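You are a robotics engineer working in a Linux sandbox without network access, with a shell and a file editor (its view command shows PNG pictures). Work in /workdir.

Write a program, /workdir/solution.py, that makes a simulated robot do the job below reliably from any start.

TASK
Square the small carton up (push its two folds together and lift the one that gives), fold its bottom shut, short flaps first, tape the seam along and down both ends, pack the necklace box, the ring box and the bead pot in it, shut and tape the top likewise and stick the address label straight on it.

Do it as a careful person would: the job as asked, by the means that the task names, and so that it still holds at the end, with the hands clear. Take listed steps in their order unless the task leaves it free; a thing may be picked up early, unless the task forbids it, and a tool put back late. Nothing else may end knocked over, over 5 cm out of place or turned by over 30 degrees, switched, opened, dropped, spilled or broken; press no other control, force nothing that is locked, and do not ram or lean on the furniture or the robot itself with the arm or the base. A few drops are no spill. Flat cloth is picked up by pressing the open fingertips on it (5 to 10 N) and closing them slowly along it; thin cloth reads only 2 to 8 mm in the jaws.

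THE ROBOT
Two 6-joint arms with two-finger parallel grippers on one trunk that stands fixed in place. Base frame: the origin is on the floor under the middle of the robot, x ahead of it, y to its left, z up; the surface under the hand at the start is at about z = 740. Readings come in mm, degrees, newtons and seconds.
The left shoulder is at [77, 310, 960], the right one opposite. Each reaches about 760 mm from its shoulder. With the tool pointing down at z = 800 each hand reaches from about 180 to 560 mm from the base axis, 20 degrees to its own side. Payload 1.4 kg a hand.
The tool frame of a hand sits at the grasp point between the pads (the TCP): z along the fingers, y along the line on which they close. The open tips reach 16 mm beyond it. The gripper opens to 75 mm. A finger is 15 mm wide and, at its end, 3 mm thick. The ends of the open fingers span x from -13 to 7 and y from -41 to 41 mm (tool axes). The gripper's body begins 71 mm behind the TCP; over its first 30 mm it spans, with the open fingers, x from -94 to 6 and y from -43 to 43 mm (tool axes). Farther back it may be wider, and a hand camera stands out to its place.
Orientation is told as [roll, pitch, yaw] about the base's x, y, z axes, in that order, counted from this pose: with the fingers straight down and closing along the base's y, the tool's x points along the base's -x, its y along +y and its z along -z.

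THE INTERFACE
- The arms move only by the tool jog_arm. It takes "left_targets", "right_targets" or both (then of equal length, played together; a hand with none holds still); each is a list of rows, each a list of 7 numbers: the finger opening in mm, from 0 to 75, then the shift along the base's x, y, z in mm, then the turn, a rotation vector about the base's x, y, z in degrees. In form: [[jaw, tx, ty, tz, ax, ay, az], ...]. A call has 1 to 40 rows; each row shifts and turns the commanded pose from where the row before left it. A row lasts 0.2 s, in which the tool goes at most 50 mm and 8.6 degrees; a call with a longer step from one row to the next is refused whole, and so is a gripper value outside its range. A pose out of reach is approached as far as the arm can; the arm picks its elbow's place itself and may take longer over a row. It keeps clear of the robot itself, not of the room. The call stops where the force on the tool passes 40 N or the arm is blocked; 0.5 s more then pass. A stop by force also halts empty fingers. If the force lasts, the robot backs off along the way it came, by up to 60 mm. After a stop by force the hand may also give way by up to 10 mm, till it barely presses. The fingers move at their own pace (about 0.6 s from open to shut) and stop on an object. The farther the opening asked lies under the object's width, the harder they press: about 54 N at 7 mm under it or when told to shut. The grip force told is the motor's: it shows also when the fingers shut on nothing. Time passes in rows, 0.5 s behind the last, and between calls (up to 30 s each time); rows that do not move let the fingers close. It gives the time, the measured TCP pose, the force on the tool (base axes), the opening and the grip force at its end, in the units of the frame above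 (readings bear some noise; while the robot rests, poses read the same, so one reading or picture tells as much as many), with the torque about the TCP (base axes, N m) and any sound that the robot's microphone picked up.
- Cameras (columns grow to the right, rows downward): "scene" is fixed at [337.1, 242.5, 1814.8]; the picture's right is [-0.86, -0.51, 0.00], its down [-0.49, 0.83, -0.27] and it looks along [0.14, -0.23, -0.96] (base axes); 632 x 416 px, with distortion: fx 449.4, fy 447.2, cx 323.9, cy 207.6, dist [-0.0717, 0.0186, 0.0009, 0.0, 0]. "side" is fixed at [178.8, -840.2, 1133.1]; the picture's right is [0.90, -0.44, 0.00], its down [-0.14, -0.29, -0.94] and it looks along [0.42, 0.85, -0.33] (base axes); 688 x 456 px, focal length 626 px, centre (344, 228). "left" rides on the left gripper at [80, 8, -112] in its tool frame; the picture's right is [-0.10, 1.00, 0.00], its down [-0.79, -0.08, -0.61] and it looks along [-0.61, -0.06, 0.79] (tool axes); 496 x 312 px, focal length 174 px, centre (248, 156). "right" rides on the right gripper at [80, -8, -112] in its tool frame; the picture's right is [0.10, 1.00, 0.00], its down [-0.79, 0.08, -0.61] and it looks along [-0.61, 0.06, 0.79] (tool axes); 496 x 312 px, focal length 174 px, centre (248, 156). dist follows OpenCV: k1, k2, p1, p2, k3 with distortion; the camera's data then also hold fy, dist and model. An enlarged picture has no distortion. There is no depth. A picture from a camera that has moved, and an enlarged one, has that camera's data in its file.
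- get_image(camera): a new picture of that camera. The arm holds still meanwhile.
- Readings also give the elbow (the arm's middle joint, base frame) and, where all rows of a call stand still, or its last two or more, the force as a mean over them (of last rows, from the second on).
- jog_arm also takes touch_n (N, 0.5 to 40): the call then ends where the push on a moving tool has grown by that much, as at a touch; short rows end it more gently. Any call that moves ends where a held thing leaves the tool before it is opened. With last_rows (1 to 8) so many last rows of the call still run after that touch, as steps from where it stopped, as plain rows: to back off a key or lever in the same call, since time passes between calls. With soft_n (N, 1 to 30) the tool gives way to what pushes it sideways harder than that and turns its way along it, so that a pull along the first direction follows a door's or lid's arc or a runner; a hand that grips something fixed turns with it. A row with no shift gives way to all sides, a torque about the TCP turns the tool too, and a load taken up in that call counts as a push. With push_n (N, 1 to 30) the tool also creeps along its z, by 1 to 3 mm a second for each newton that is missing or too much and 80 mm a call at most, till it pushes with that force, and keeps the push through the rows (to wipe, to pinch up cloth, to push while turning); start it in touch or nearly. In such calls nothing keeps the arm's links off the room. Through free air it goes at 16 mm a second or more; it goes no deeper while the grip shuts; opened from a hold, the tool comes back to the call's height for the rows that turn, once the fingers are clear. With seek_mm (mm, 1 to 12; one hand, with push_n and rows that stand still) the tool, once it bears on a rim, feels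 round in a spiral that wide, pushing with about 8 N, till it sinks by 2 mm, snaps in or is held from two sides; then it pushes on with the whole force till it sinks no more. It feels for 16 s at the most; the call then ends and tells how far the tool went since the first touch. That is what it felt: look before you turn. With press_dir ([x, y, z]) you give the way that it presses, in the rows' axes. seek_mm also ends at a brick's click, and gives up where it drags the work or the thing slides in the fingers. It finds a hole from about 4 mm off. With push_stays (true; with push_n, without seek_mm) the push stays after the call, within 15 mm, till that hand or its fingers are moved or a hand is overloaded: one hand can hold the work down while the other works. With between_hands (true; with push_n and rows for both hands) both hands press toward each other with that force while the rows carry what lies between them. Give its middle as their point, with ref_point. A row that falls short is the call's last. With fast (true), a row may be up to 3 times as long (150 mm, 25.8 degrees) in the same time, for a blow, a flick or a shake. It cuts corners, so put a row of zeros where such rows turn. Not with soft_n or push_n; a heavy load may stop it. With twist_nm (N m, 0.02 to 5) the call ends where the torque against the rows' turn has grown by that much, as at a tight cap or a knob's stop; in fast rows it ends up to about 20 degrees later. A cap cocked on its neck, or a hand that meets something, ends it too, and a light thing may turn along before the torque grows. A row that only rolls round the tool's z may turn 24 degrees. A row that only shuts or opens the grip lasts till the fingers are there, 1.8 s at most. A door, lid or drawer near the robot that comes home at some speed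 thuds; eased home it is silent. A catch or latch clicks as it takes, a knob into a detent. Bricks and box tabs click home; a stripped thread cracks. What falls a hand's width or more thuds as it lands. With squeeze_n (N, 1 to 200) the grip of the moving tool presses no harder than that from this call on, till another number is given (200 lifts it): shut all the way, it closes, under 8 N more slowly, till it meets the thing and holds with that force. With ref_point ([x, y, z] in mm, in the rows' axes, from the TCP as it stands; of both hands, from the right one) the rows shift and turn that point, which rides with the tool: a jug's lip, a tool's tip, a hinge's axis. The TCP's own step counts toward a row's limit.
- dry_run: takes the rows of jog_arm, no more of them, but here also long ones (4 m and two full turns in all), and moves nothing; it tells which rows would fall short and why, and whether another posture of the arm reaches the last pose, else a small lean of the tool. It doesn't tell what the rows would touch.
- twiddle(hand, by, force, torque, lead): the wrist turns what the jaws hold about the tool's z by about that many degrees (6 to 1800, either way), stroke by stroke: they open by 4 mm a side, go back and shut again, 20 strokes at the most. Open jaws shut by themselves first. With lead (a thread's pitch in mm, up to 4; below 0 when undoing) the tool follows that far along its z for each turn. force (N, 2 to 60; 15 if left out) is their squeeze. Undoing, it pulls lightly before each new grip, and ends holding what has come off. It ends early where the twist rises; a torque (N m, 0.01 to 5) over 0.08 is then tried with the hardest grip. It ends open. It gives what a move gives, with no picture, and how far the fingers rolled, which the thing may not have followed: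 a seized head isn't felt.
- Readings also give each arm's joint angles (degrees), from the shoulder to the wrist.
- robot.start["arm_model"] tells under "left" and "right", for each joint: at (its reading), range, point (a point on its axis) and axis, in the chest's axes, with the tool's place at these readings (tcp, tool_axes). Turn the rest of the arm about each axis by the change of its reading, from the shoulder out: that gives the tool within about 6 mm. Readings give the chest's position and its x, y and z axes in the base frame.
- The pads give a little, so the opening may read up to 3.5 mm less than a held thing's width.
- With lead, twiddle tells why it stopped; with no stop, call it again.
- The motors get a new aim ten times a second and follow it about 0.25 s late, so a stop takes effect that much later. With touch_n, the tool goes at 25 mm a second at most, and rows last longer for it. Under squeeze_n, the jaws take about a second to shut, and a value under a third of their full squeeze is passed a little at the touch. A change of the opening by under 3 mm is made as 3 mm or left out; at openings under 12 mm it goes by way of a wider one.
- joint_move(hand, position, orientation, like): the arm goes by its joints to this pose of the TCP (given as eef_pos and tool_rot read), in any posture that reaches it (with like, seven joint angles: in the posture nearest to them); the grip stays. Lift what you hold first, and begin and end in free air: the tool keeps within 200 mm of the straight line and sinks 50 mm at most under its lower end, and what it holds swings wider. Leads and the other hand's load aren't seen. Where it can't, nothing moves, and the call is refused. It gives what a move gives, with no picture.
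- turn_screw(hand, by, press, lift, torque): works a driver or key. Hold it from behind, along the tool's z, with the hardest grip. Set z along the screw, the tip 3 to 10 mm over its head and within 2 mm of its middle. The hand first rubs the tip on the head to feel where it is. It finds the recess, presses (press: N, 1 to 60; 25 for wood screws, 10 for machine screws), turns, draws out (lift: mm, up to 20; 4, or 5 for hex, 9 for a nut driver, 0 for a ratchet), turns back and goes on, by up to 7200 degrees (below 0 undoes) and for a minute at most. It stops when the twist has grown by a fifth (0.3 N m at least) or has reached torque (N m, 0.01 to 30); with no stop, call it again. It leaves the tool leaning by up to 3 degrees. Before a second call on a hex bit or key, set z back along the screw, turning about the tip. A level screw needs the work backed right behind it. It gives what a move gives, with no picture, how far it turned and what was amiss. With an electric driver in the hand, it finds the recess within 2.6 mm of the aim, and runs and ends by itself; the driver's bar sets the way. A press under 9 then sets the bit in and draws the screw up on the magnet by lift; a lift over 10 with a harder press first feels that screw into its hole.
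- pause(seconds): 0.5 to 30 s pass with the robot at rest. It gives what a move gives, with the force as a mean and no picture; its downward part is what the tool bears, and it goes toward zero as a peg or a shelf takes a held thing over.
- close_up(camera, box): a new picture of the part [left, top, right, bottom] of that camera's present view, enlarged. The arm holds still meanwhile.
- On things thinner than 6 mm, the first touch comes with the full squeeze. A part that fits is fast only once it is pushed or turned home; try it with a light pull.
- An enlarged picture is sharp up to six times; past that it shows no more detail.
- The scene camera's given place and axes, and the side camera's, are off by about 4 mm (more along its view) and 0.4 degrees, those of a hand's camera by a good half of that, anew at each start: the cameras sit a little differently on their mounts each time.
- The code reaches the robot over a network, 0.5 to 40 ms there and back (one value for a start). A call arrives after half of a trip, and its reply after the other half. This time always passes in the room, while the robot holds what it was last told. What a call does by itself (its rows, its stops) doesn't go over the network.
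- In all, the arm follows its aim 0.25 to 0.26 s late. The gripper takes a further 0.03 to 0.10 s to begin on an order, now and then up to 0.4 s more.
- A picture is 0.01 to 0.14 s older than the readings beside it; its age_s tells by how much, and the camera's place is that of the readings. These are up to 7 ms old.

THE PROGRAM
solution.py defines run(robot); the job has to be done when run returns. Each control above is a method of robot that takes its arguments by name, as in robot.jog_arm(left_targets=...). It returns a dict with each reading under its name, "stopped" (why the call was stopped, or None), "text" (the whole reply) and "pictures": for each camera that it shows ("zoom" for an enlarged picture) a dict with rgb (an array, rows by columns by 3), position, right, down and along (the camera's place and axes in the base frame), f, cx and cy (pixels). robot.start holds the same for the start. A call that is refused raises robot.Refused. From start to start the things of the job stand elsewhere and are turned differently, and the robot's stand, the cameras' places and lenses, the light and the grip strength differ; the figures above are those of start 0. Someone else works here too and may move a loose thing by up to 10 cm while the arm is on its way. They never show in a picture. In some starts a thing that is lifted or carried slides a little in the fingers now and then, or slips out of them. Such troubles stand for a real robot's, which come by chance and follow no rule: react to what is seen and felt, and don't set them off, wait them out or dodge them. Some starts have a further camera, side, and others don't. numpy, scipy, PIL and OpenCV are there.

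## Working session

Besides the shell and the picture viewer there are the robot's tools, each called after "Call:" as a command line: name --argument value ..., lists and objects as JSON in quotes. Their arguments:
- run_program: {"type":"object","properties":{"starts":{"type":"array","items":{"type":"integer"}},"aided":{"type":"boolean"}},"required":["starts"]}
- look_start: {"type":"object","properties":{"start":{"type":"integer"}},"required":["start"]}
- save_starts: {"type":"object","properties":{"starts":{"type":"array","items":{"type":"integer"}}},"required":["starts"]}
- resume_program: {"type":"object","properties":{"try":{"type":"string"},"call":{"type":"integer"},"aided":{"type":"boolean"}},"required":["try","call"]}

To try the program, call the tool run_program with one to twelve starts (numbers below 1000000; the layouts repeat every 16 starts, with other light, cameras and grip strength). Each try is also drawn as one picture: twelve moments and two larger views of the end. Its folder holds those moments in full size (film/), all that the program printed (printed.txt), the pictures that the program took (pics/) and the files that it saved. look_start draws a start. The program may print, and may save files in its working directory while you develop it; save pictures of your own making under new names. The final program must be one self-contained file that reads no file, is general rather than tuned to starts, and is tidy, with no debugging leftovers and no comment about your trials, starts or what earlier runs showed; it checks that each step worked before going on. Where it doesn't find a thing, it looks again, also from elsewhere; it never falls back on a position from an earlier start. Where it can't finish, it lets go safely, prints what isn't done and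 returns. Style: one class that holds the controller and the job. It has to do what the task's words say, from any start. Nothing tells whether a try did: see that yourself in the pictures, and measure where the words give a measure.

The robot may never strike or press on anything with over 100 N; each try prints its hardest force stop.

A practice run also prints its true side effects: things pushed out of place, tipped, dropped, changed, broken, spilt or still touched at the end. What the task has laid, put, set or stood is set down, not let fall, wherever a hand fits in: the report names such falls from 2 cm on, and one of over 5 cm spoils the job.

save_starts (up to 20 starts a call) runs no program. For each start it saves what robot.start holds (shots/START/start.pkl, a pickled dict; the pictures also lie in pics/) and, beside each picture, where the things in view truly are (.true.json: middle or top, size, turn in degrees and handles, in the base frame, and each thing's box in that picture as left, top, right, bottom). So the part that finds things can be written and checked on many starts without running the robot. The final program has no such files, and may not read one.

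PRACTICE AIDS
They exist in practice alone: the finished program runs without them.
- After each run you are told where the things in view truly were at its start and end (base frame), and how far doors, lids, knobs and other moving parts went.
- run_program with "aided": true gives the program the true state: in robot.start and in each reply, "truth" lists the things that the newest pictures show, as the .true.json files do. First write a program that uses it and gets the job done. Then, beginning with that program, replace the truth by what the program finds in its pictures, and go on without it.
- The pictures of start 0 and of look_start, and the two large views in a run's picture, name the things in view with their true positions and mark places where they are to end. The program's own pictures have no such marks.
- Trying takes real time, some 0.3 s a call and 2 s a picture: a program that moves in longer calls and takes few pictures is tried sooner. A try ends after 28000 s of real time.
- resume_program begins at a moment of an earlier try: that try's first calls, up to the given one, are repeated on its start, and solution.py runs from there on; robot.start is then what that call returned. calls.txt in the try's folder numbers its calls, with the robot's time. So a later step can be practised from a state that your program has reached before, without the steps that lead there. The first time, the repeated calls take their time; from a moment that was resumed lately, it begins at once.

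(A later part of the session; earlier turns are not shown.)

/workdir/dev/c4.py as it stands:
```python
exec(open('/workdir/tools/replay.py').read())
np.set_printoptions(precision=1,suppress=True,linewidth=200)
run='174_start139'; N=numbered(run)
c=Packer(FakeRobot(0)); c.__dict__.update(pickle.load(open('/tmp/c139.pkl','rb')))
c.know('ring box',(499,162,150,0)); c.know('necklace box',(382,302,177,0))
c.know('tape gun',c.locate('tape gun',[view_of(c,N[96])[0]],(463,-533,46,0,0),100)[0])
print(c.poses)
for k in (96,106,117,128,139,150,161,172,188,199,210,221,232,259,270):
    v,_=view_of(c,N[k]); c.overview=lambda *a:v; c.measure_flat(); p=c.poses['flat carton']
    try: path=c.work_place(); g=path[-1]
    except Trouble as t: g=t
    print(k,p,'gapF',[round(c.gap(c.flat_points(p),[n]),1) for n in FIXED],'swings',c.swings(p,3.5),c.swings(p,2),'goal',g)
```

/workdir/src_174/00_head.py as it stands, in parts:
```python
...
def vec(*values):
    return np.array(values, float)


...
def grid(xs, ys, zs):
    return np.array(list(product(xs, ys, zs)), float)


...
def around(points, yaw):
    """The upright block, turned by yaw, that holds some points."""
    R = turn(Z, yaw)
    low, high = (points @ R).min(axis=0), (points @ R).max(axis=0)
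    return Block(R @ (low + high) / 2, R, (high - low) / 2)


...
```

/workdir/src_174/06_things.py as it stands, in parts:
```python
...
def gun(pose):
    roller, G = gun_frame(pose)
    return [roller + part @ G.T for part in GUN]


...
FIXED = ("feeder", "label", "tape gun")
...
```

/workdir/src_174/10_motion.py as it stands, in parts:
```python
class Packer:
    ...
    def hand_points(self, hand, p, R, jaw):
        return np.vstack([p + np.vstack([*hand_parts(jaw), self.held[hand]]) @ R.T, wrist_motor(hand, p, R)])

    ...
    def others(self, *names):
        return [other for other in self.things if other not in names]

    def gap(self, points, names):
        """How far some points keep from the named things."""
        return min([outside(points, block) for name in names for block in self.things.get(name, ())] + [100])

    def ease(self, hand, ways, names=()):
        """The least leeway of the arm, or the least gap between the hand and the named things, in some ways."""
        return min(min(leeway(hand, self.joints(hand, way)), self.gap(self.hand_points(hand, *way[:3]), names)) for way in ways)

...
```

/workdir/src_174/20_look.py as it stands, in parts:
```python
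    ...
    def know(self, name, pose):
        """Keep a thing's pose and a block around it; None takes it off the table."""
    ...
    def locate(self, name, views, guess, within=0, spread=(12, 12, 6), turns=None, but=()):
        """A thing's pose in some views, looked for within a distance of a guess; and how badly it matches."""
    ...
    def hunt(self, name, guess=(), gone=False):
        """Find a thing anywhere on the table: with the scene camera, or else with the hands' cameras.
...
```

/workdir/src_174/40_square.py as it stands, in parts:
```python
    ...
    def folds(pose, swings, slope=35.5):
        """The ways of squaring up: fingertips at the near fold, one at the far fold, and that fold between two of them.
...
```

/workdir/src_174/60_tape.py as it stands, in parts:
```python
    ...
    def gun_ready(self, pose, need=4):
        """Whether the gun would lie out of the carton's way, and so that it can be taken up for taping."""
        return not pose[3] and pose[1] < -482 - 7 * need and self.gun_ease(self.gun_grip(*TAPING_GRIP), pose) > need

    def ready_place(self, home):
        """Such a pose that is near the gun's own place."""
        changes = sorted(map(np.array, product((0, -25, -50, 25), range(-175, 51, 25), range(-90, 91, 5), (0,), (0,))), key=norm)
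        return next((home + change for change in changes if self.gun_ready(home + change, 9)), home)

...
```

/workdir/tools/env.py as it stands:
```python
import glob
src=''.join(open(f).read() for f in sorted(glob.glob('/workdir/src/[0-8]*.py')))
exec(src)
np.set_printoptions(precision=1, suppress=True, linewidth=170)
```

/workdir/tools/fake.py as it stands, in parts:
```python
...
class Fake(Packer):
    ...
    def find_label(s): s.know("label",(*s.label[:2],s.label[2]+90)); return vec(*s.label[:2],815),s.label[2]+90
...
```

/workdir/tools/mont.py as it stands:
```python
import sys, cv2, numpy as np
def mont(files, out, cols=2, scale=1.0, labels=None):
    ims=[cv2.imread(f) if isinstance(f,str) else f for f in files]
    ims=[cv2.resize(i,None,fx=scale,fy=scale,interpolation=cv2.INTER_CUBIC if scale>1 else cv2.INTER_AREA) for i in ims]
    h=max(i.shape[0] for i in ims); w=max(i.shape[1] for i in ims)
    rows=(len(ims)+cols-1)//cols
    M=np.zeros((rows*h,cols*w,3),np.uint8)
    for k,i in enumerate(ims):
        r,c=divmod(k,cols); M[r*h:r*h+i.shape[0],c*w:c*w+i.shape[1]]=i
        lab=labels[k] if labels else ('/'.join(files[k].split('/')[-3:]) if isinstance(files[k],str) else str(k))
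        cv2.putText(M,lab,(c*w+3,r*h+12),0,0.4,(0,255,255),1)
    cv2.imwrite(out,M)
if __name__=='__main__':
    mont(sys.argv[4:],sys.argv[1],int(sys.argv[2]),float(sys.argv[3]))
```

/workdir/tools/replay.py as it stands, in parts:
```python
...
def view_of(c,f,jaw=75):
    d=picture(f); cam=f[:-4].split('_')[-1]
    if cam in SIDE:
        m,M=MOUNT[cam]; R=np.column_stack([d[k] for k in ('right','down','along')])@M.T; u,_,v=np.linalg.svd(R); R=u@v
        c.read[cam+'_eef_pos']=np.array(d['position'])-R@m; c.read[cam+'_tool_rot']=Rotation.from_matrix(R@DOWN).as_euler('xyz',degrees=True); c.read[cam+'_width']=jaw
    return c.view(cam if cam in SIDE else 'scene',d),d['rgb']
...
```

```bash
cd /workdir && python3 - <<'E'
s=open('/workdir/dev/c4.py').read()
s=s.replace("c.know('tape gun',c.locate('tape gun',[view_of(c,N[96])[0]],(463,-533,46,0,0),100)[0])","v=view_of(c,N[61])[0]; c.overview=lambda *a:v; print(c.gun_ready(c.poses['tape gun']), c.ready_place(c.poses['tape gun'])); c.hunt('tape gun',c.poses['tape gun'])")
open('/workdir/dev/c4.py','w').write(s)
E
python3 dev/c4.py; python3 tools/mont.py view/m.png 3 1 runs/174_start139/pics/076_zoom.png runs/174_start139/pics/117_zoom.png runs/174_start139/pics/277_zoom.png runs/174_start139/pics/300_zoom.png runs/174_start139/pics/301_zoom.png runs/174_start139/pics/313_zoom.png
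```

```text
False [ 496.3 -561.6   25.6    0.     0. ]
{'feeder': array([588.8,   7. , -35.9]), 'bead pot': array([408.1, 203.1,  -8.3,   0. ]), 'flat carton': array([ 421.1, -276.7,  -63.4]), 'label': array([559.7,  28.6, -37.1]), 'ring box': array([499., 162., 150.,   0.]), 'necklace box': array([382., 302., 177.,   0.]), 'tape gun': array([ 487.9, -559. ,   25.8,    0. ,    0. ])}
96 [ 421.6 -277.6  -63.4] gapF [100, 100, np.float64(-3.0)] swings None None goal [ 440. -180.  -84.]
106 [ 444.9 -202.   -85.3] gapF [np.float64(36.9), np.float64(76.3), np.float64(30.6)] swings [10, 48] [10, 40] goal [ 444.9 -202.   -85.3]
117 [ 444.8 -202.4  -85.4] gapF [np.float64(37.3), np.float64(76.8), np.float64(30.0)] swings [10, 48] [10, 40] goal [ 444.8 -202.4  -85.4]
128 [ 434.5 -182.2  -86.6] gapF [np.float64(27.5), np.float64(65.6), np.float64(46.7)] swings [10, 16] [10, 16] goal [ 434.5 -182.2  -86.6]
139 [ 434.4 -181.8  -86.6] gapF [np.float64(27.3), np.float64(65.3), np.float64(47.1)] swings [10, 16] [10, 16] goal [ 434.4 -181.8  -86.6]
150 [ 433.5 -179.3  -86.7] gapF [np.float64(25.9), np.float64(64.1), np.float64(49.5)] swings [10, 16] [10, 16] goal [ 433.5 -179.3  -86.7]
161 [ 433.2 -178.9  -86.7] gapF [np.float64(25.7), np.float64(63.9), np.float64(49.9)] swings [10, 16] [10, 16] goal [ 433.2 -178.9  -86.7]
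172 [ 433.  -177.8  -87. ] gapF [np.float64(25.0), np.float64(63.4), np.float64(50.8)] swings [10, 16] [10, 16] goal [ 433.  -177.8  -87. ]
188 [ 432.5 -176.5  -87.2] gapF [np.float64(24.4), np.float64(62.9), np.float64(51.9)] swings [10, 16] [10, 16] goal [ 432.5 -176.5  -87.2]
199 [ 432.6 -176.3  -87.2] gapF [np.float64(24.2), np.float64(62.7), np.float64(52.0)] swings [10, 16] [10, 16] goal [ 432.6 -176.3  -87.2]
210 [ 432.7 -176.1  -87.3] gapF [np.float64(24.0), np.float64(62.6), np.float64(52.1)] swings [10, 16] [10, 16] goal [ 432.7 -176.1  -87.3]
221 [ 432.5 -176.   -87.3] gapF [np.float64(24.0), np.float64(62.6), np.float64(52.3)] swings [10, 16] [10, 16] goal [ 432.5 -176.   -87.3]
232 [ 432.8 -175.4  -87.5] gapF [np.float64(23.6), np.float64(62.2), np.float64(52.6)] swings [20, 16] [10, 16] goal [ 432.8 -175.4  -87.5]
259 [ 394.6 -109.8  -79.6] gapF [np.float64(9.6), np.float64(41.2), 100] swings [0, 16] [0, 16] goal [ 440. -180.  -84.]
270 [ 429.9 -171.   -84.9] gapF [np.float64(20.3), np.float64(59.8), np.float64(60.8)] swings [0, 16] [0, 16] goal [ 429.9 -171.   -84.9]
```

View /workdir/view/m.png

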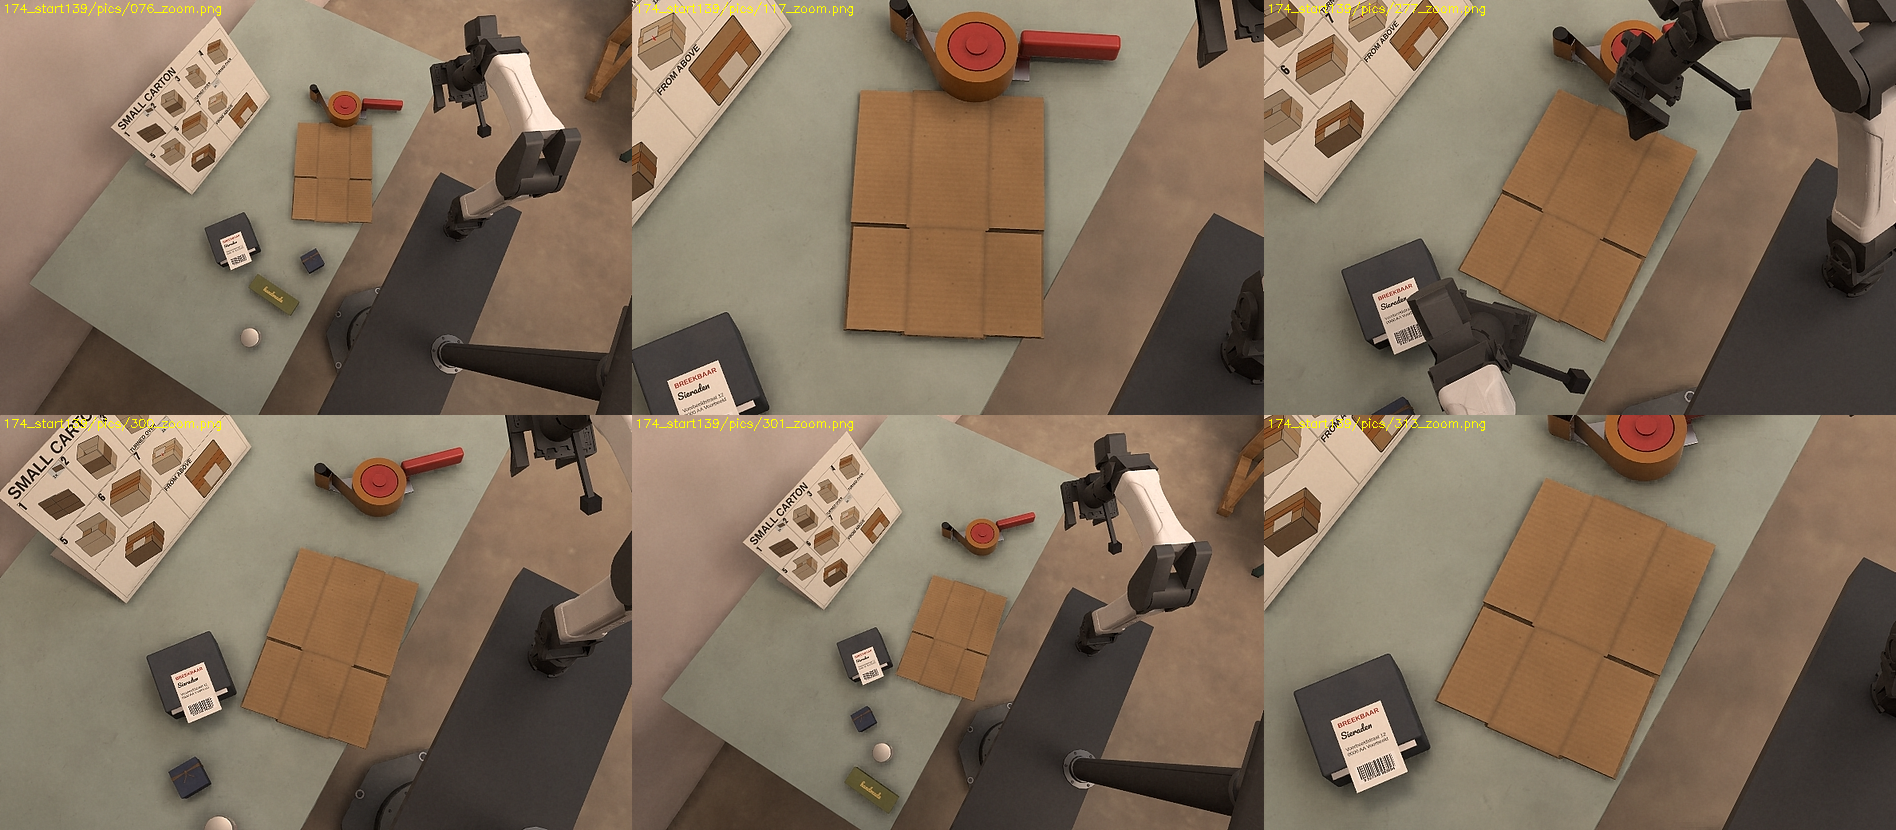

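```bash
cd /workdir && python3 - <<'E'
s=open('/workdir/dev/c4.py').read()
s=s.replace("print(c.poses)","c.know('flat carton',(444.8,-202.4,-85.4)); v=view_of(c,N[117])[0]; c.overview=lambda *a:v; c.hunt('tape gun',c.poses['tape gun']); print(c.poses, c.gun_ready(c.poses['tape gun']))")
s=s.replace("(96,106,117,","(118,")
s+='''
def eases(pose):
    for hand,opts in (("left",(0,10,20)),("right",range(16,65,8))):
        for sw in opts:
            stop,edge,notch=c.folds(pose,(sw,sw))
            ways={"left": [stop(), stop(up=60), *(stop(lean=48, up=up, back=0.65 * up) for up in (0, 25, 50))],"right": [edge(back=24), edge(up=50, back=24), notch(65), notch(135)]}[hand]
            print(hand,sw,[round(float(c.ease(hand,[w])),1) for w in ways],[[round(float(c.gap(c.hand_points(hand,*w[:3]),[n])),1) for w in ways] for n in FIXED])
eases(vec(432.8,-175.4,-87.5)); eases(vec(440,-180,-84))
'''
open('/workdir/dev/c4.py','w').write(s)
E
python3 dev/c4.py
```

```text
False [ 496.3 -561.6   25.6    0.     0. ]
{'feeder': array([588.8,   7. , -35.9]), 'bead pot': array([408.1, 203.1,  -8.3,   0. ]), 'label': array([559.7,  28.6, -37.1]), 'ring box': array([499., 162., 150.,   0.]), 'necklace box': array([382., 302., 177.,   0.]), 'flat carton': array([ 444.8, -202.4,  -85.4]), 'tape gun': array([ 458.6, -535. ,   45.4,    0. ,    0. ])} True
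118 [ 444.8 -202.1  -85.4] gapF [np.float64(37.0), np.float64(76.5), np.float64(-0.6)] swings None None goal [ 430. -170.  -88.]
128 [ 434.5 -182.2  -86.6] gapF [np.float64(27.6), np.float64(65.6), np.float64(5.2)] swings None None goal [ 430. -170.  -88.]
139 [ 434.5 -181.8  -86.6] gapF [np.float64(27.2), np.float64(65.3), np.float64(5.6)] swings None None goal [ 430. -170.  -88.]
150 [ 433.3 -179.4  -86.7] gapF [np.float64(26.0), np.float64(64.2), np.float64(8.4)] swings None None goal [ 430. -170.  -88.]
161 [ 433.2 -178.8  -86.7] gapF [np.float64(25.7), np.float64(63.9), np.float64(8.9)] swings None None goal [ 430. -170.  -88.]
172 [ 433.  -177.7  -87. ] gapF [np.float64(25.0), np.float64(63.3), np.float64(10.3)] swings None None goal [ 430. -170.  -88.]
188 [ 432.3 -176.3  -87.1] gapF [np.float64(24.3), np.float64(62.8), np.float64(12.1)] swings None [10, 48] goal [ 430. -170.  -88.]
199 [ 432.6 -176.5  -87.2] gapF [np.float64(24.3), np.float64(62.8), np.float64(12.0)] swings None [10, 48] goal [ 430. -170.  -88.]
210 [ 432.6 -176.2  -87.2] gapF [np.float64(24.2), np.float64(62.7), np.float64(12.2)] swings None [10, 48] goal [ 430. -170.  -88.]
221 [ 432.5 -176.   -87.2] gapF [np.float64(24.0), np.float64(62.5), np.float64(12.4)] swings [10, 48] [10, 48] goal [ 432.5 -176.   -87.2]
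232 [ 432.7 -175.4  -87.5] gapF [np.float64(23.6), np.float64(62.2), np.float64(13.3)] swings [20, 48] [10, 48] goal [ 432.7 -175.4  -87.5]
259 [ 394.7 -109.8  -79.6] gapF [np.float64(9.5), np.float64(41.2), np.float64(85.4)] swings [0, 16] [0, 16] goal [ 430. -170.  -88.]
270 [ 429.9 -170.9  -84.9] gapF [np.float64(20.3), np.float64(59.7), np.float64(17.5)] swings None None goal [ 430. -170.  -88.]
left 0 [27.2, 26.3, 32.0, 33.4, 34.4] [[1.1, 30.7, -1.9, 5.9, 26.6], [2.8, 28.5, 4.1, 0.2, 1.2], [100.0, 100.0, 100.0, 100.0, 100.0]]
left 10 [31.9, 31.2, 37.2, 38.6, 39.7] [[6.1, 37.1, 3.4, 20.8, 42.0], [14.2, 27.8, 14.3, 7.5, 19.4], [100.0, 100.0, 100.0, 100.0, 100.0]]
left 20 [35.7, 35.1, 41.3, 42.8, 44.0] [[9.1, 50.8, 20.2, 34.5, 58.0], [20.6, 31.4, 19.3, 16.9, 33.7], [100.0, 100.0, 100.0, 100.0, 100.0]]
right 16 [31.7, 30.6, 34.7, 42.0] [[100.0, 100.0, 100.0, 100.0], [100.0, 100.0, 100.0, 100.0], [-18.2, 7.5, 100.0, 100.0]]
right 24 [35.4, 34.4, 39.1, 44.8] [[100.0, 100.0, 100.0, 100.0], [100.0, 100.0, 100.0, 100.0], [-10.8, 11.7, 100.0, 100.0]]
right 32 [39.0, 38.0, 42.3, 47.4] [[100.0, 100.0, 100.0, 100.0], [100.0, 100.0, 100.0, 100.0], [-7.1, 16.8, 100.0, 100.0]]
right 40 [42.5, 41.5, 45.3, 44.2] [[100.0, 100.0, 100.0, 100.0], [100.0, 100.0, 100.0, 100.0], [0.0, 22.6, 100.0, 100.0]]
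right 48 [43.5, 43.3, 44.8, 39.1] [[100.0, 100.0, 100.0, 100.0], [100.0, 100.0, 100.0, 100.0], [4.7, 28.9, 100.0, 100.0]]
right 56 [39.3, 39.1, 41.0, 35.0] [[100.0, 100.0, 100.0, 100.0], [100.0, 100.0, 100.0, 100.0], [14.5, 35.0, 100.0, 100.0]]
right 64 [36.0, 35.9, 37.2, 31.8] [[100.0, 100.0, 100.0, 100.0], [100.0, 100.0, 100.0, 100.0], [15.3, 40.8, 100.0, 100.0]]
left 0 [28.3, 27.5, 33.4, 35.1, 36.3] [[4.0, 31.0, 0.1, 9.1, 31.0], [6.7, 29.2, 8.3, 4.5, 5.9], [100.0, 100.0, 100.0, 100.0, 100.0]]
left 10 [32.7, 32.0, 38.2, 39.9, 41.2] [[8.7, 39.0, 6.7, 22.7, 45.6], [18.2, 29.8, 19.9, 11.8, 21.8], [100.0, 100.0, 100.0, 100.0, 100.0]]
left 20 [36.3, 35.6, 41.9, 43.7, 45.0] [[12.3, 52.1, 22.7, 37.4, 60.8], [26.2, 35.3, 24.6, 21.4, 37.6], [100.0, 100.0, 100.0, 100.0, 100.0]]
right 16 [26.6, 24.5, 29.7, 40.0] [[100.0, 100.0, 100.0, 100.0], [100.0, 100.0, 100.0, 100.0], [-18.2, -3.9, 100.0, 100.0]]
right 24 [30.6, 29.6, 35.6, 43.0] [[100.0, 100.0, 100.0, 100.0], [100.0, 100.0, 100.0, 100.0], [-18.2, -3.3, 100.0, 100.0]]
right 32 [34.6, 33.6, 39.0, 45.8] [[100.0, 100.0, 100.0, 100.0], [100.0, 100.0, 100.0, 100.0], [-18.2, 0.1, 100.0, 100.0]]
right 40 [38.3, 37.3, 42.3, 48.1] [[100.0, 100.0, 100.0, 100.0], [100.0, 100.0, 100.0, 100.0], [-10.9, 4.5, 100.0, 100.0]]
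right 48 [41.8, 40.8, 45.3, 42.6] [[100.0, 100.0, 100.0, 100.0], [100.0, 100.0, 100.0, 100.0], [-5.1, 10.3, 100.0, 100.0]]
right 56 [45.1, 44.1, 47.0, 38.0] [[100.0, 100.0, 100.0, 100.0], [100.0, 100.0, 100.0, 100.0], [0.0, 16.7, 100.0, 100.0]]
right 64 [44.6, 44.3, 43.6, 34.4] [[100.0, 100.0, 100.0, 100.0], [100.0, 100.0, 100.0, 100.0], [3.8, 23.4, 100.0, 100.0]]
```

```bash
cd /workdir && cat tools/fake.py; cat dev/q8b.py
```

```text
exec(open('/workdir/tools/env.py').read())
import traceback, pickle, json, time
log=lambda *a:None
class FakeRobot:
    class Refused(Exception): pass
    def __init__(s,n):
        s.start=pickle.load(open(f'/workdir/shots/{n}/start.pkl','rb')); s.r={k:v for k,v in s.start.items() if k!='pictures'}; s.n=0; s.rows=0
    def jog_arm(s,left_targets=None,right_targets=None,**kw):
        s.n+=1
        for h,rows in (('left',left_targets),('right',right_targets)):
            if rows is None: continue
            assert 1<=len(rows)<=40
            p=np.array(s.r[h+'_eef_pos'],float); R=Rotation.from_euler('xyz',s.r[h+'_tool_rot'],degrees=True).as_matrix()
            for r in rows:
                assert norm(vec(*r[1:4]))<=50 and norm(vec(*r[4:]))<=8.6 and 0<=r[0]<=75,r
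                p=p+r[1:4]; R=turn(r[4:])@R
            s.r[h+'_eef_pos']=p; s.r[h+'_tool_rot']=Rotation.from_matrix(R).as_euler('xyz',degrees=True); s.r[h+'_width']=max(rows[-1][0],getattr(s,'thick',0))
        s.rows+=len(left_targets or right_targets)
        return dict(s.r,text='',stopped=None)
class Fake(Packer):
    def __init__(s,n):
        super().__init__(FakeRobot(n)); d=json.load(open(f'/workdir/shots/{n}/pics/000_scene.true.json')); s.T={t['name']:t for t in (d if isinstance(d,list) else d['things'])}
        for cam in ('side','left','right'):
            try: d=json.load(open(f'/workdir/shots/{n}/pics/000_{cam}.true.json'))
            except Exception: continue
            for t in (d if isinstance(d,list) else d['things']): s.T.setdefault(t['name'],t)
        s.top=np.array([[250,-800],[1000,-800],[1000,560],[250,560]],np.float32)
        P=lambda k:(*s.T[k]['centre'][:2],s.T[k]['yaw'])
        for k,name in (('red tape gun','tape gun'),('small carton','flat carton'),*[(g,g) for g in GOODS]):
            if k in s.T: s.know(name,(*P(k),*KINDS[name].rests[0]))
            elif name=='tape gun': s.know(name,(520,-520,5,0,0))
            elif name=='flat carton': s.know(name,{8:(475,-180,-90),11:(419,-271,-63)}.get(n%16,(450,-150,-90)))
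            else: pass
        x,y,yaw=P('address label'); s.label=(x,y,yaw); s.know('feeder',(*(vec(x,y,0)-38*level(yaw-90))[:2],yaw)); s.gun_home=s.poses.get('tape gun'); s.least=99
    def trace(s,*a): pass
    def anchor(s,h): s.adrift.discard(h)
    def reading(s,h): return s.command(h,s.way[h]._replace(force=NONE,torque=NONE)) if h in s.way else super().reading(h)
    trace_label=note_tape=confirm=follow_gun=trace
    def survey(s):
        s.find_label(); s.surveyed=True; sweep=grid(np.linspace(-106,106,9),np.linspace(-75,150,8),(50,)); s.rolling=max(ROLLING,key=lambda place:min(s.gap(placed([sweep],*place)[0],FIXED),45))
    def measure(s):
        if 'flat carton' in s.poses: s.know('flat carton',None)
    def packed_in(s,name,felt=False): s.packed[name]=NONE; return True
    def find_label(s): s.know("label",(*s.label[:2],s.label[2]+90)); return vec(*s.label[:2],815),s.label[2]+90
    def label_stuck(s): return True
    def sight(s,*a): pass
    def next_step(s):
        r=super().next_step()
        if r: s.robot.thick=22 if 'tape' in r[0] and 'slide' not in r[0] else 0 if 'pack' in r[0] or 'square' in r[0] else 2; s.steps=getattr(s,'steps',[])+[r[0]]
        return r
    def look(s,c): return View(*[0]*8)
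    def overview(s,*a): return View(*[0]*8)
    def locate(s,name,views,guess,*a,**k): return vec(*guess),0.05
    def measure_flat(s): pass
    def hunt(s,*a,**k): pass
    def tip(s,h,at=TIP):
        p=super().tip(h,at)
        if at is NIB:
            l=s.tip('left'); return l+unit(p-l)*(337 if p[2]<800 else 320)
        return p
    def pick(s,hand,name,plan):
        s.robot.thick=21 if name=='tape gun' else size_of(name,s.poses[name])[1]-1; r=super().pick(hand,name,plan); s.robot.thick=22*(name=='tape gun'); return r
    def move(s,left=None,right=None,**kw):
        for h,ws in (('left',left),('right',right)):
            for w in ([] if ws is None else [ws] if isinstance(ws,Way) else ws):
                q=s.joints(h,w); sl=leeway(h,q); s.least=min(s.least,sl)
                fn=[f.name for f in traceback.extract_stack()]
                if 'travel' in fn: continue
                name=[n for n in fn if n not in ('move','go','settle','dab','run','let_go')][-1]+('T' if s.seams else '')+h[0]
                d=s.__dict__.setdefault('stat',{}).setdefault(name,[99,99,'',0,0,0]); c1,c0=s.command(h,w),s.command(h,w._replace(force=NONE,torque=NONE)); d[4]=max(d[4],round(norm(turn_vector(c1[1]@c0[1].T)))); d[5]=np.maximum(d[5],np.abs(joints_for(h,*c1)-joints_for(h,*c0)).round()); d[3]=max(d[3],round(norm(s.command(h,w)[0]-s.command(h,w._replace(force=NONE,torque=NONE))[0])))
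                d[0]=min(d[0],round(sl))
                pts=s.hand_points(h,*w[:3]); skip={'lift_gun':['tape gun'],'lay_gun':['tape gun'],'take_label':['label','feeder']}.get(name[:-1].rstrip('T'),[])
                for t in s.things:
                    if t in FIXED and t not in skip or t in GOODS and name[:4] not in ('pick','set_'):
                        g=s.gap(pts,[t])
                        if g<d[1]: d[1]=round(g); d[2]=t
        return super().move(left,right,**kw)
class _U(pickle.Unpickler):
    def persistent_load(self, n): return globals()[n]
def restored(name,n=2):
    c=Fake(n); d,kw=_U(open(f'/workdir/ck/{name}.pkl','rb')).load(); c.__dict__.update(d); c.robot.r=dict(c.read); return c

fit=lambda s,sh,g,sp:(vec(*g),0,0)
sample=lambda v,i,p:np.tile(vec(0,0,1,1,1,0,0),(len(p),1))
exec(open('/workdir/tools/fake.py').read())
import sys
for n in map(int,sys.argv[1:]):
    t=time.time(); c=Fake(n); g=c.poses['tape gun']; 
    c.know('tape gun',{5:(444,-408,5,0,0),1:(548,-613,5,0,0),14:(449,-613,5,0,0)}.get(n,g)); c.gun_home=None
    print('== layout',n,c.poses['tape gun']); c.work(); print(c.steps[-3:],len(c.steps),c.robot.n,round(c.least,1),round(time.time()-t)); print({k:v for k,v in c.stat.items() if v[0]<6 or v[1]<15})
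```

```bash
cd /workdir && grep -h "dragged" runs/1[5-7]*/log.txt 2>/dev/null | head -40; ls runs/170* | head -20; cat lg.sh
```

```text
dragged [ 466.7 -254.1    0.4] [ 460. -140.  -84.] [ 475.8 -199.8  -39.2]
dragged [ 475.8 -199.8  -39.2] [ 460. -140.  -84.] [ 469.2 -149.1  -81. ]
dragged [422.4 -62.2 -89.5] [ 460. -140.  -84.] [ 467.3 -140.   -83.5]
dragged [369.2 -57.1 -58.6] [ 460. -140.  -84.] [ 451.6 -131.4  -78.8]
dragged [ 426.2 -280.8  -63. ] [ 440. -170.  -88.] [ 442.1 -191.2  -86.9]
dragged [ 442.   -60.7 -106.5] [ 460. -140.  -84.] [ 465.8 -137.7  -81.8]
dragged [ 420.2 -163.6  -27.1] [ 460. -140.  -84.] [ 447.3 -148.2  -51.6]
dragged [ 447.3 -148.2  -51.6] [ 460. -140.  -84.] [ 472.8 -137.7  -80.7]
dragged [ 424.5 -188.8  -78.9] [ 440. -170.  -80.] [ 433.5 -180.1  -78.7]
dragged [423.4 -91.  -92. ] [ 460. -140.  -84.] [ 466.6 -139.2  -84. ]
dragged [ 553.2 -170.2  -96.1] [ 460. -140.  -84.] [ 475.1 -147.   -87.1]
dragged [ 475.1 -147.   -87.1] [ 460. -140.  -84.] [ 468.  -143.5  -84.8]
dragged [ 468.  -143.5  -84.8] [ 460. -140.  -84.] [ 464.5 -141.8  -84.3]
dragged [ 464.5 -141.8  -84.3] [ 460. -140.  -84.] [ 463.1 -141.2  -84.2]
dragged [ 447.8 -174.1   12.9] [ 460. -140.  -84.] [ 462.  -167.9  -15.8]
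dragged [ 462.  -167.9  -15.8] [ 460. -140.  -84.] [ 477.6 -152.   -48.5]
dragged [ 477.6 -152.   -48.5] [ 460. -140.  -84.] [ 469.7 -143.   -80.2]
dragged [ 426.2 -280.8  -63. ] [ 440. -170.  -88.] [ 440.2 -191.6  -86.1]
dragged [443.2 -36.8   1. ] [ 460. -140.  -84.] [456.7 -88.9 -27.5]
dragged [456.7 -88.9 -27.5] [ 460. -140.  -84.] [ 465.8 -118.3  -48.8]
dragged [ 465.8 -118.3  -48.8] [ 460. -140.  -84.] [ 477.  -137.1  -78.5]
dragged [ 422.3 -258.7  -60.8] [ 460. -140.  -84.] [ 458.  -161.6  -82.7]
dragged [ 425.7 -274.9  -62.9] [ 450. -170.  -84.] [ 455.5 -183.8  -86.7]
dragged [ 441.4  -58.9 -106.3] [ 460. -140.  -84.] [ 465.8 -138.5  -81.6]
dragged [ 439.6 -175.6  -27.2] [ 460. -140.  -84.] [ 457.  -160.4  -51.3]
dragged [ 457.  -160.4  -51.3] [ 460. -140.  -84.] [ 467.9 -139.5  -79.1]
dragged [ 420.8 -193.2  -79.2] [ 450. -170.  -76.] [ 448.3 -176.   -76.5]
dragged [409.9 -89.8 -92.4] [ 460. -140.  -84.] [ 464.6 -141.5  -83.5]
dragged [ 544.  -165.   -96.6] [ 450. -140.  -84.] [ 473.2 -153.2  -90.9]
dragged [ 473.2 -153.2  -90.9] [ 450. -140.  -84.] [ 460.5 -144.8  -85.6]
dragged [ 460.5 -144.8  -85.6] [ 450. -140.  -84.] [ 459.4 -144.2  -85.3]
dragged [ 459.4 -144.2  -85.3] [ 450. -140.  -84.] [ 457.5 -143.2  -85. ]
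dragged [ 457.5 -143.2  -85. ] [ 450. -140.  -84.] [ 455.2 -142.2  -84.7]
dragged [ 459.4 -175.6   13.5] [ 460. -140.  -84.] [ 469.1 -169.4  -14.4]
dragged [ 469.1 -169.4  -14.4] [ 460. -140.  -84.] [ 481.9 -154.3  -44.9]
dragged [ 481.9 -154.3  -44.9] [ 460. -140.  -84.] [ 466.7 -144.5  -75.8]
dragged [ 478.1 -251.     0.1] [ 460. -140.  -84.] [ 482.1 -198.   -39.1]
dragged [ 482.1 -198.   -39.1] [ 460. -140.  -84.] [ 467.2 -152.1  -79.7]
dragged [425.5 -48.2 -89.7] [ 460. -140.  -84.] [ 465.6 -140.7  -82.7]
dragged [376.5 -56.4 -58.6] [ 460. -140.  -84.] [ 455.7 -133.   -79.6]
calls.txt
film
film.png
log.txt
pics
printed.txt
solution.py
v266.pkl
v274.pkl
#!/bin/bash
# lg.sh run [exclude-regex]
cd /workdir; for r in runs/$1_start*; do echo "== $r"; grep -v 't#' $r/log.txt | grep -vE "^confirm [0-9]{1,2}$|heard: rip$|${2:-^zzz}" | awk '/IK#/{if(!(($1) in s)){s[$1]=1;print};next}{print}' | cut -c1-190; done
```

```bash
cd /workdir && cat > dev/c5.py <<'E'
exec(open('/workdir/tools/fake.py').read())
np.set_printoptions(precision=1,suppress=True,linewidth=200)
for yaw in (-20,-5,5,15,25,35,46,60): print(yaw, round(np.vstack(gun(vec(0,0,yaw,0,0)))[:,1].max()), round(np.vstack(gun(vec(0,0,yaw,0,0)))[:,1].min()))
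for n in range(16):
    c=Fake(n); g=vec(*{5:(444,-408,5,0,0),1:(548,-613,5,0,0),14:(449,-613,5,0,0),11:(498,-563,5,0,0)}.get(n,c.poses['tape gun'])); c.know('tape gun',g); c.find_label()
    r=c.ready_place(g)
    def gp(p):
        b=around(np.vstack(gun(p)),p[2]); pts=b.p+grid(np.linspace(-1,1,7),(-1,0,1),(-1,))*b.half@b.R.T+Z*4
        return round(c.gap(pts,c.others('tape gun')))
    print(n,g,c.gun_ready(g),gp(g),'->',r,gp(r),round(np.vstack(gun(r))[:,1].max()))
E
python3 dev/c5.py
```

```text
-20 46 -110
-5 56 -77
5 63 -52
15 70 -71
25 75 -94
35 81 -114
46 86 -132
60 110 -147
0 [ 520. -520.    5.    0.    0.] False 38 -> [ 520. -570.   30.    0.    0.] 28 -492
1 [ 548. -613.    5.    0.    0.] False 100 -> [ 523. -588.   25.    0.    0.] 73 -513
2 [ 520. -520.    5.    0.    0.] False 94 -> [ 520. -570.   30.    0.    0.] 100 -492
3 [ 520. -520.    5.    0.    0.] False 100 -> [ 520. -570.   30.    0.    0.] 100 -492
4 [ 499. -513.    5.    0.    0.] False 70 -> [ 499. -563.   25.    0.    0.] 73 -488
5 [ 444. -408.    5.    0.    0.] False 45 -> [ 444. -558.   25.    0.    0.] 100 -483
6 [ 520. -520.    5.    0.    0.] False 100 -> [ 520. -570.   30.    0.    0.] 100 -492
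7 [ 520. -520.    5.    0.    0.] False 100 -> [ 520. -570.   30.    0.    0.] 100 -492
8 [ 520. -520.    5.    0.    0.] False 36 -> [ 520. -570.   30.    0.    0.] 35 -492
9 [ 448. -613.    5.    0.    0.] False 24 -> [ 448. -613.   20.    0.    0.] 25 -541
10 [ 520. -520.    5.    0.    0.] False 36 -> [ 520. -570.   30.    0.    0.] 35 -492
11 [ 498. -563.    5.    0.    0.] False -4 -> [ 498. -563.   25.    0.    0.] -4 -488
12 [ 520. -520.    5.    0.    0.] False 100 -> [ 520. -570.   30.    0.    0.] 100 -492
13 [ 520. -520.    5.    0.    0.] False 63 -> [ 520. -570.   30.    0.    0.] 56 -492
14 [ 449. -613.    5.    0.    0.] False 100 -> [ 449. -613.   20.    0.    0.] 95 -541
15 [ 499. -463.    5.    0.    0.] False 65 -> [ 499. -563.   25.    0.    0.] 100 -488
```

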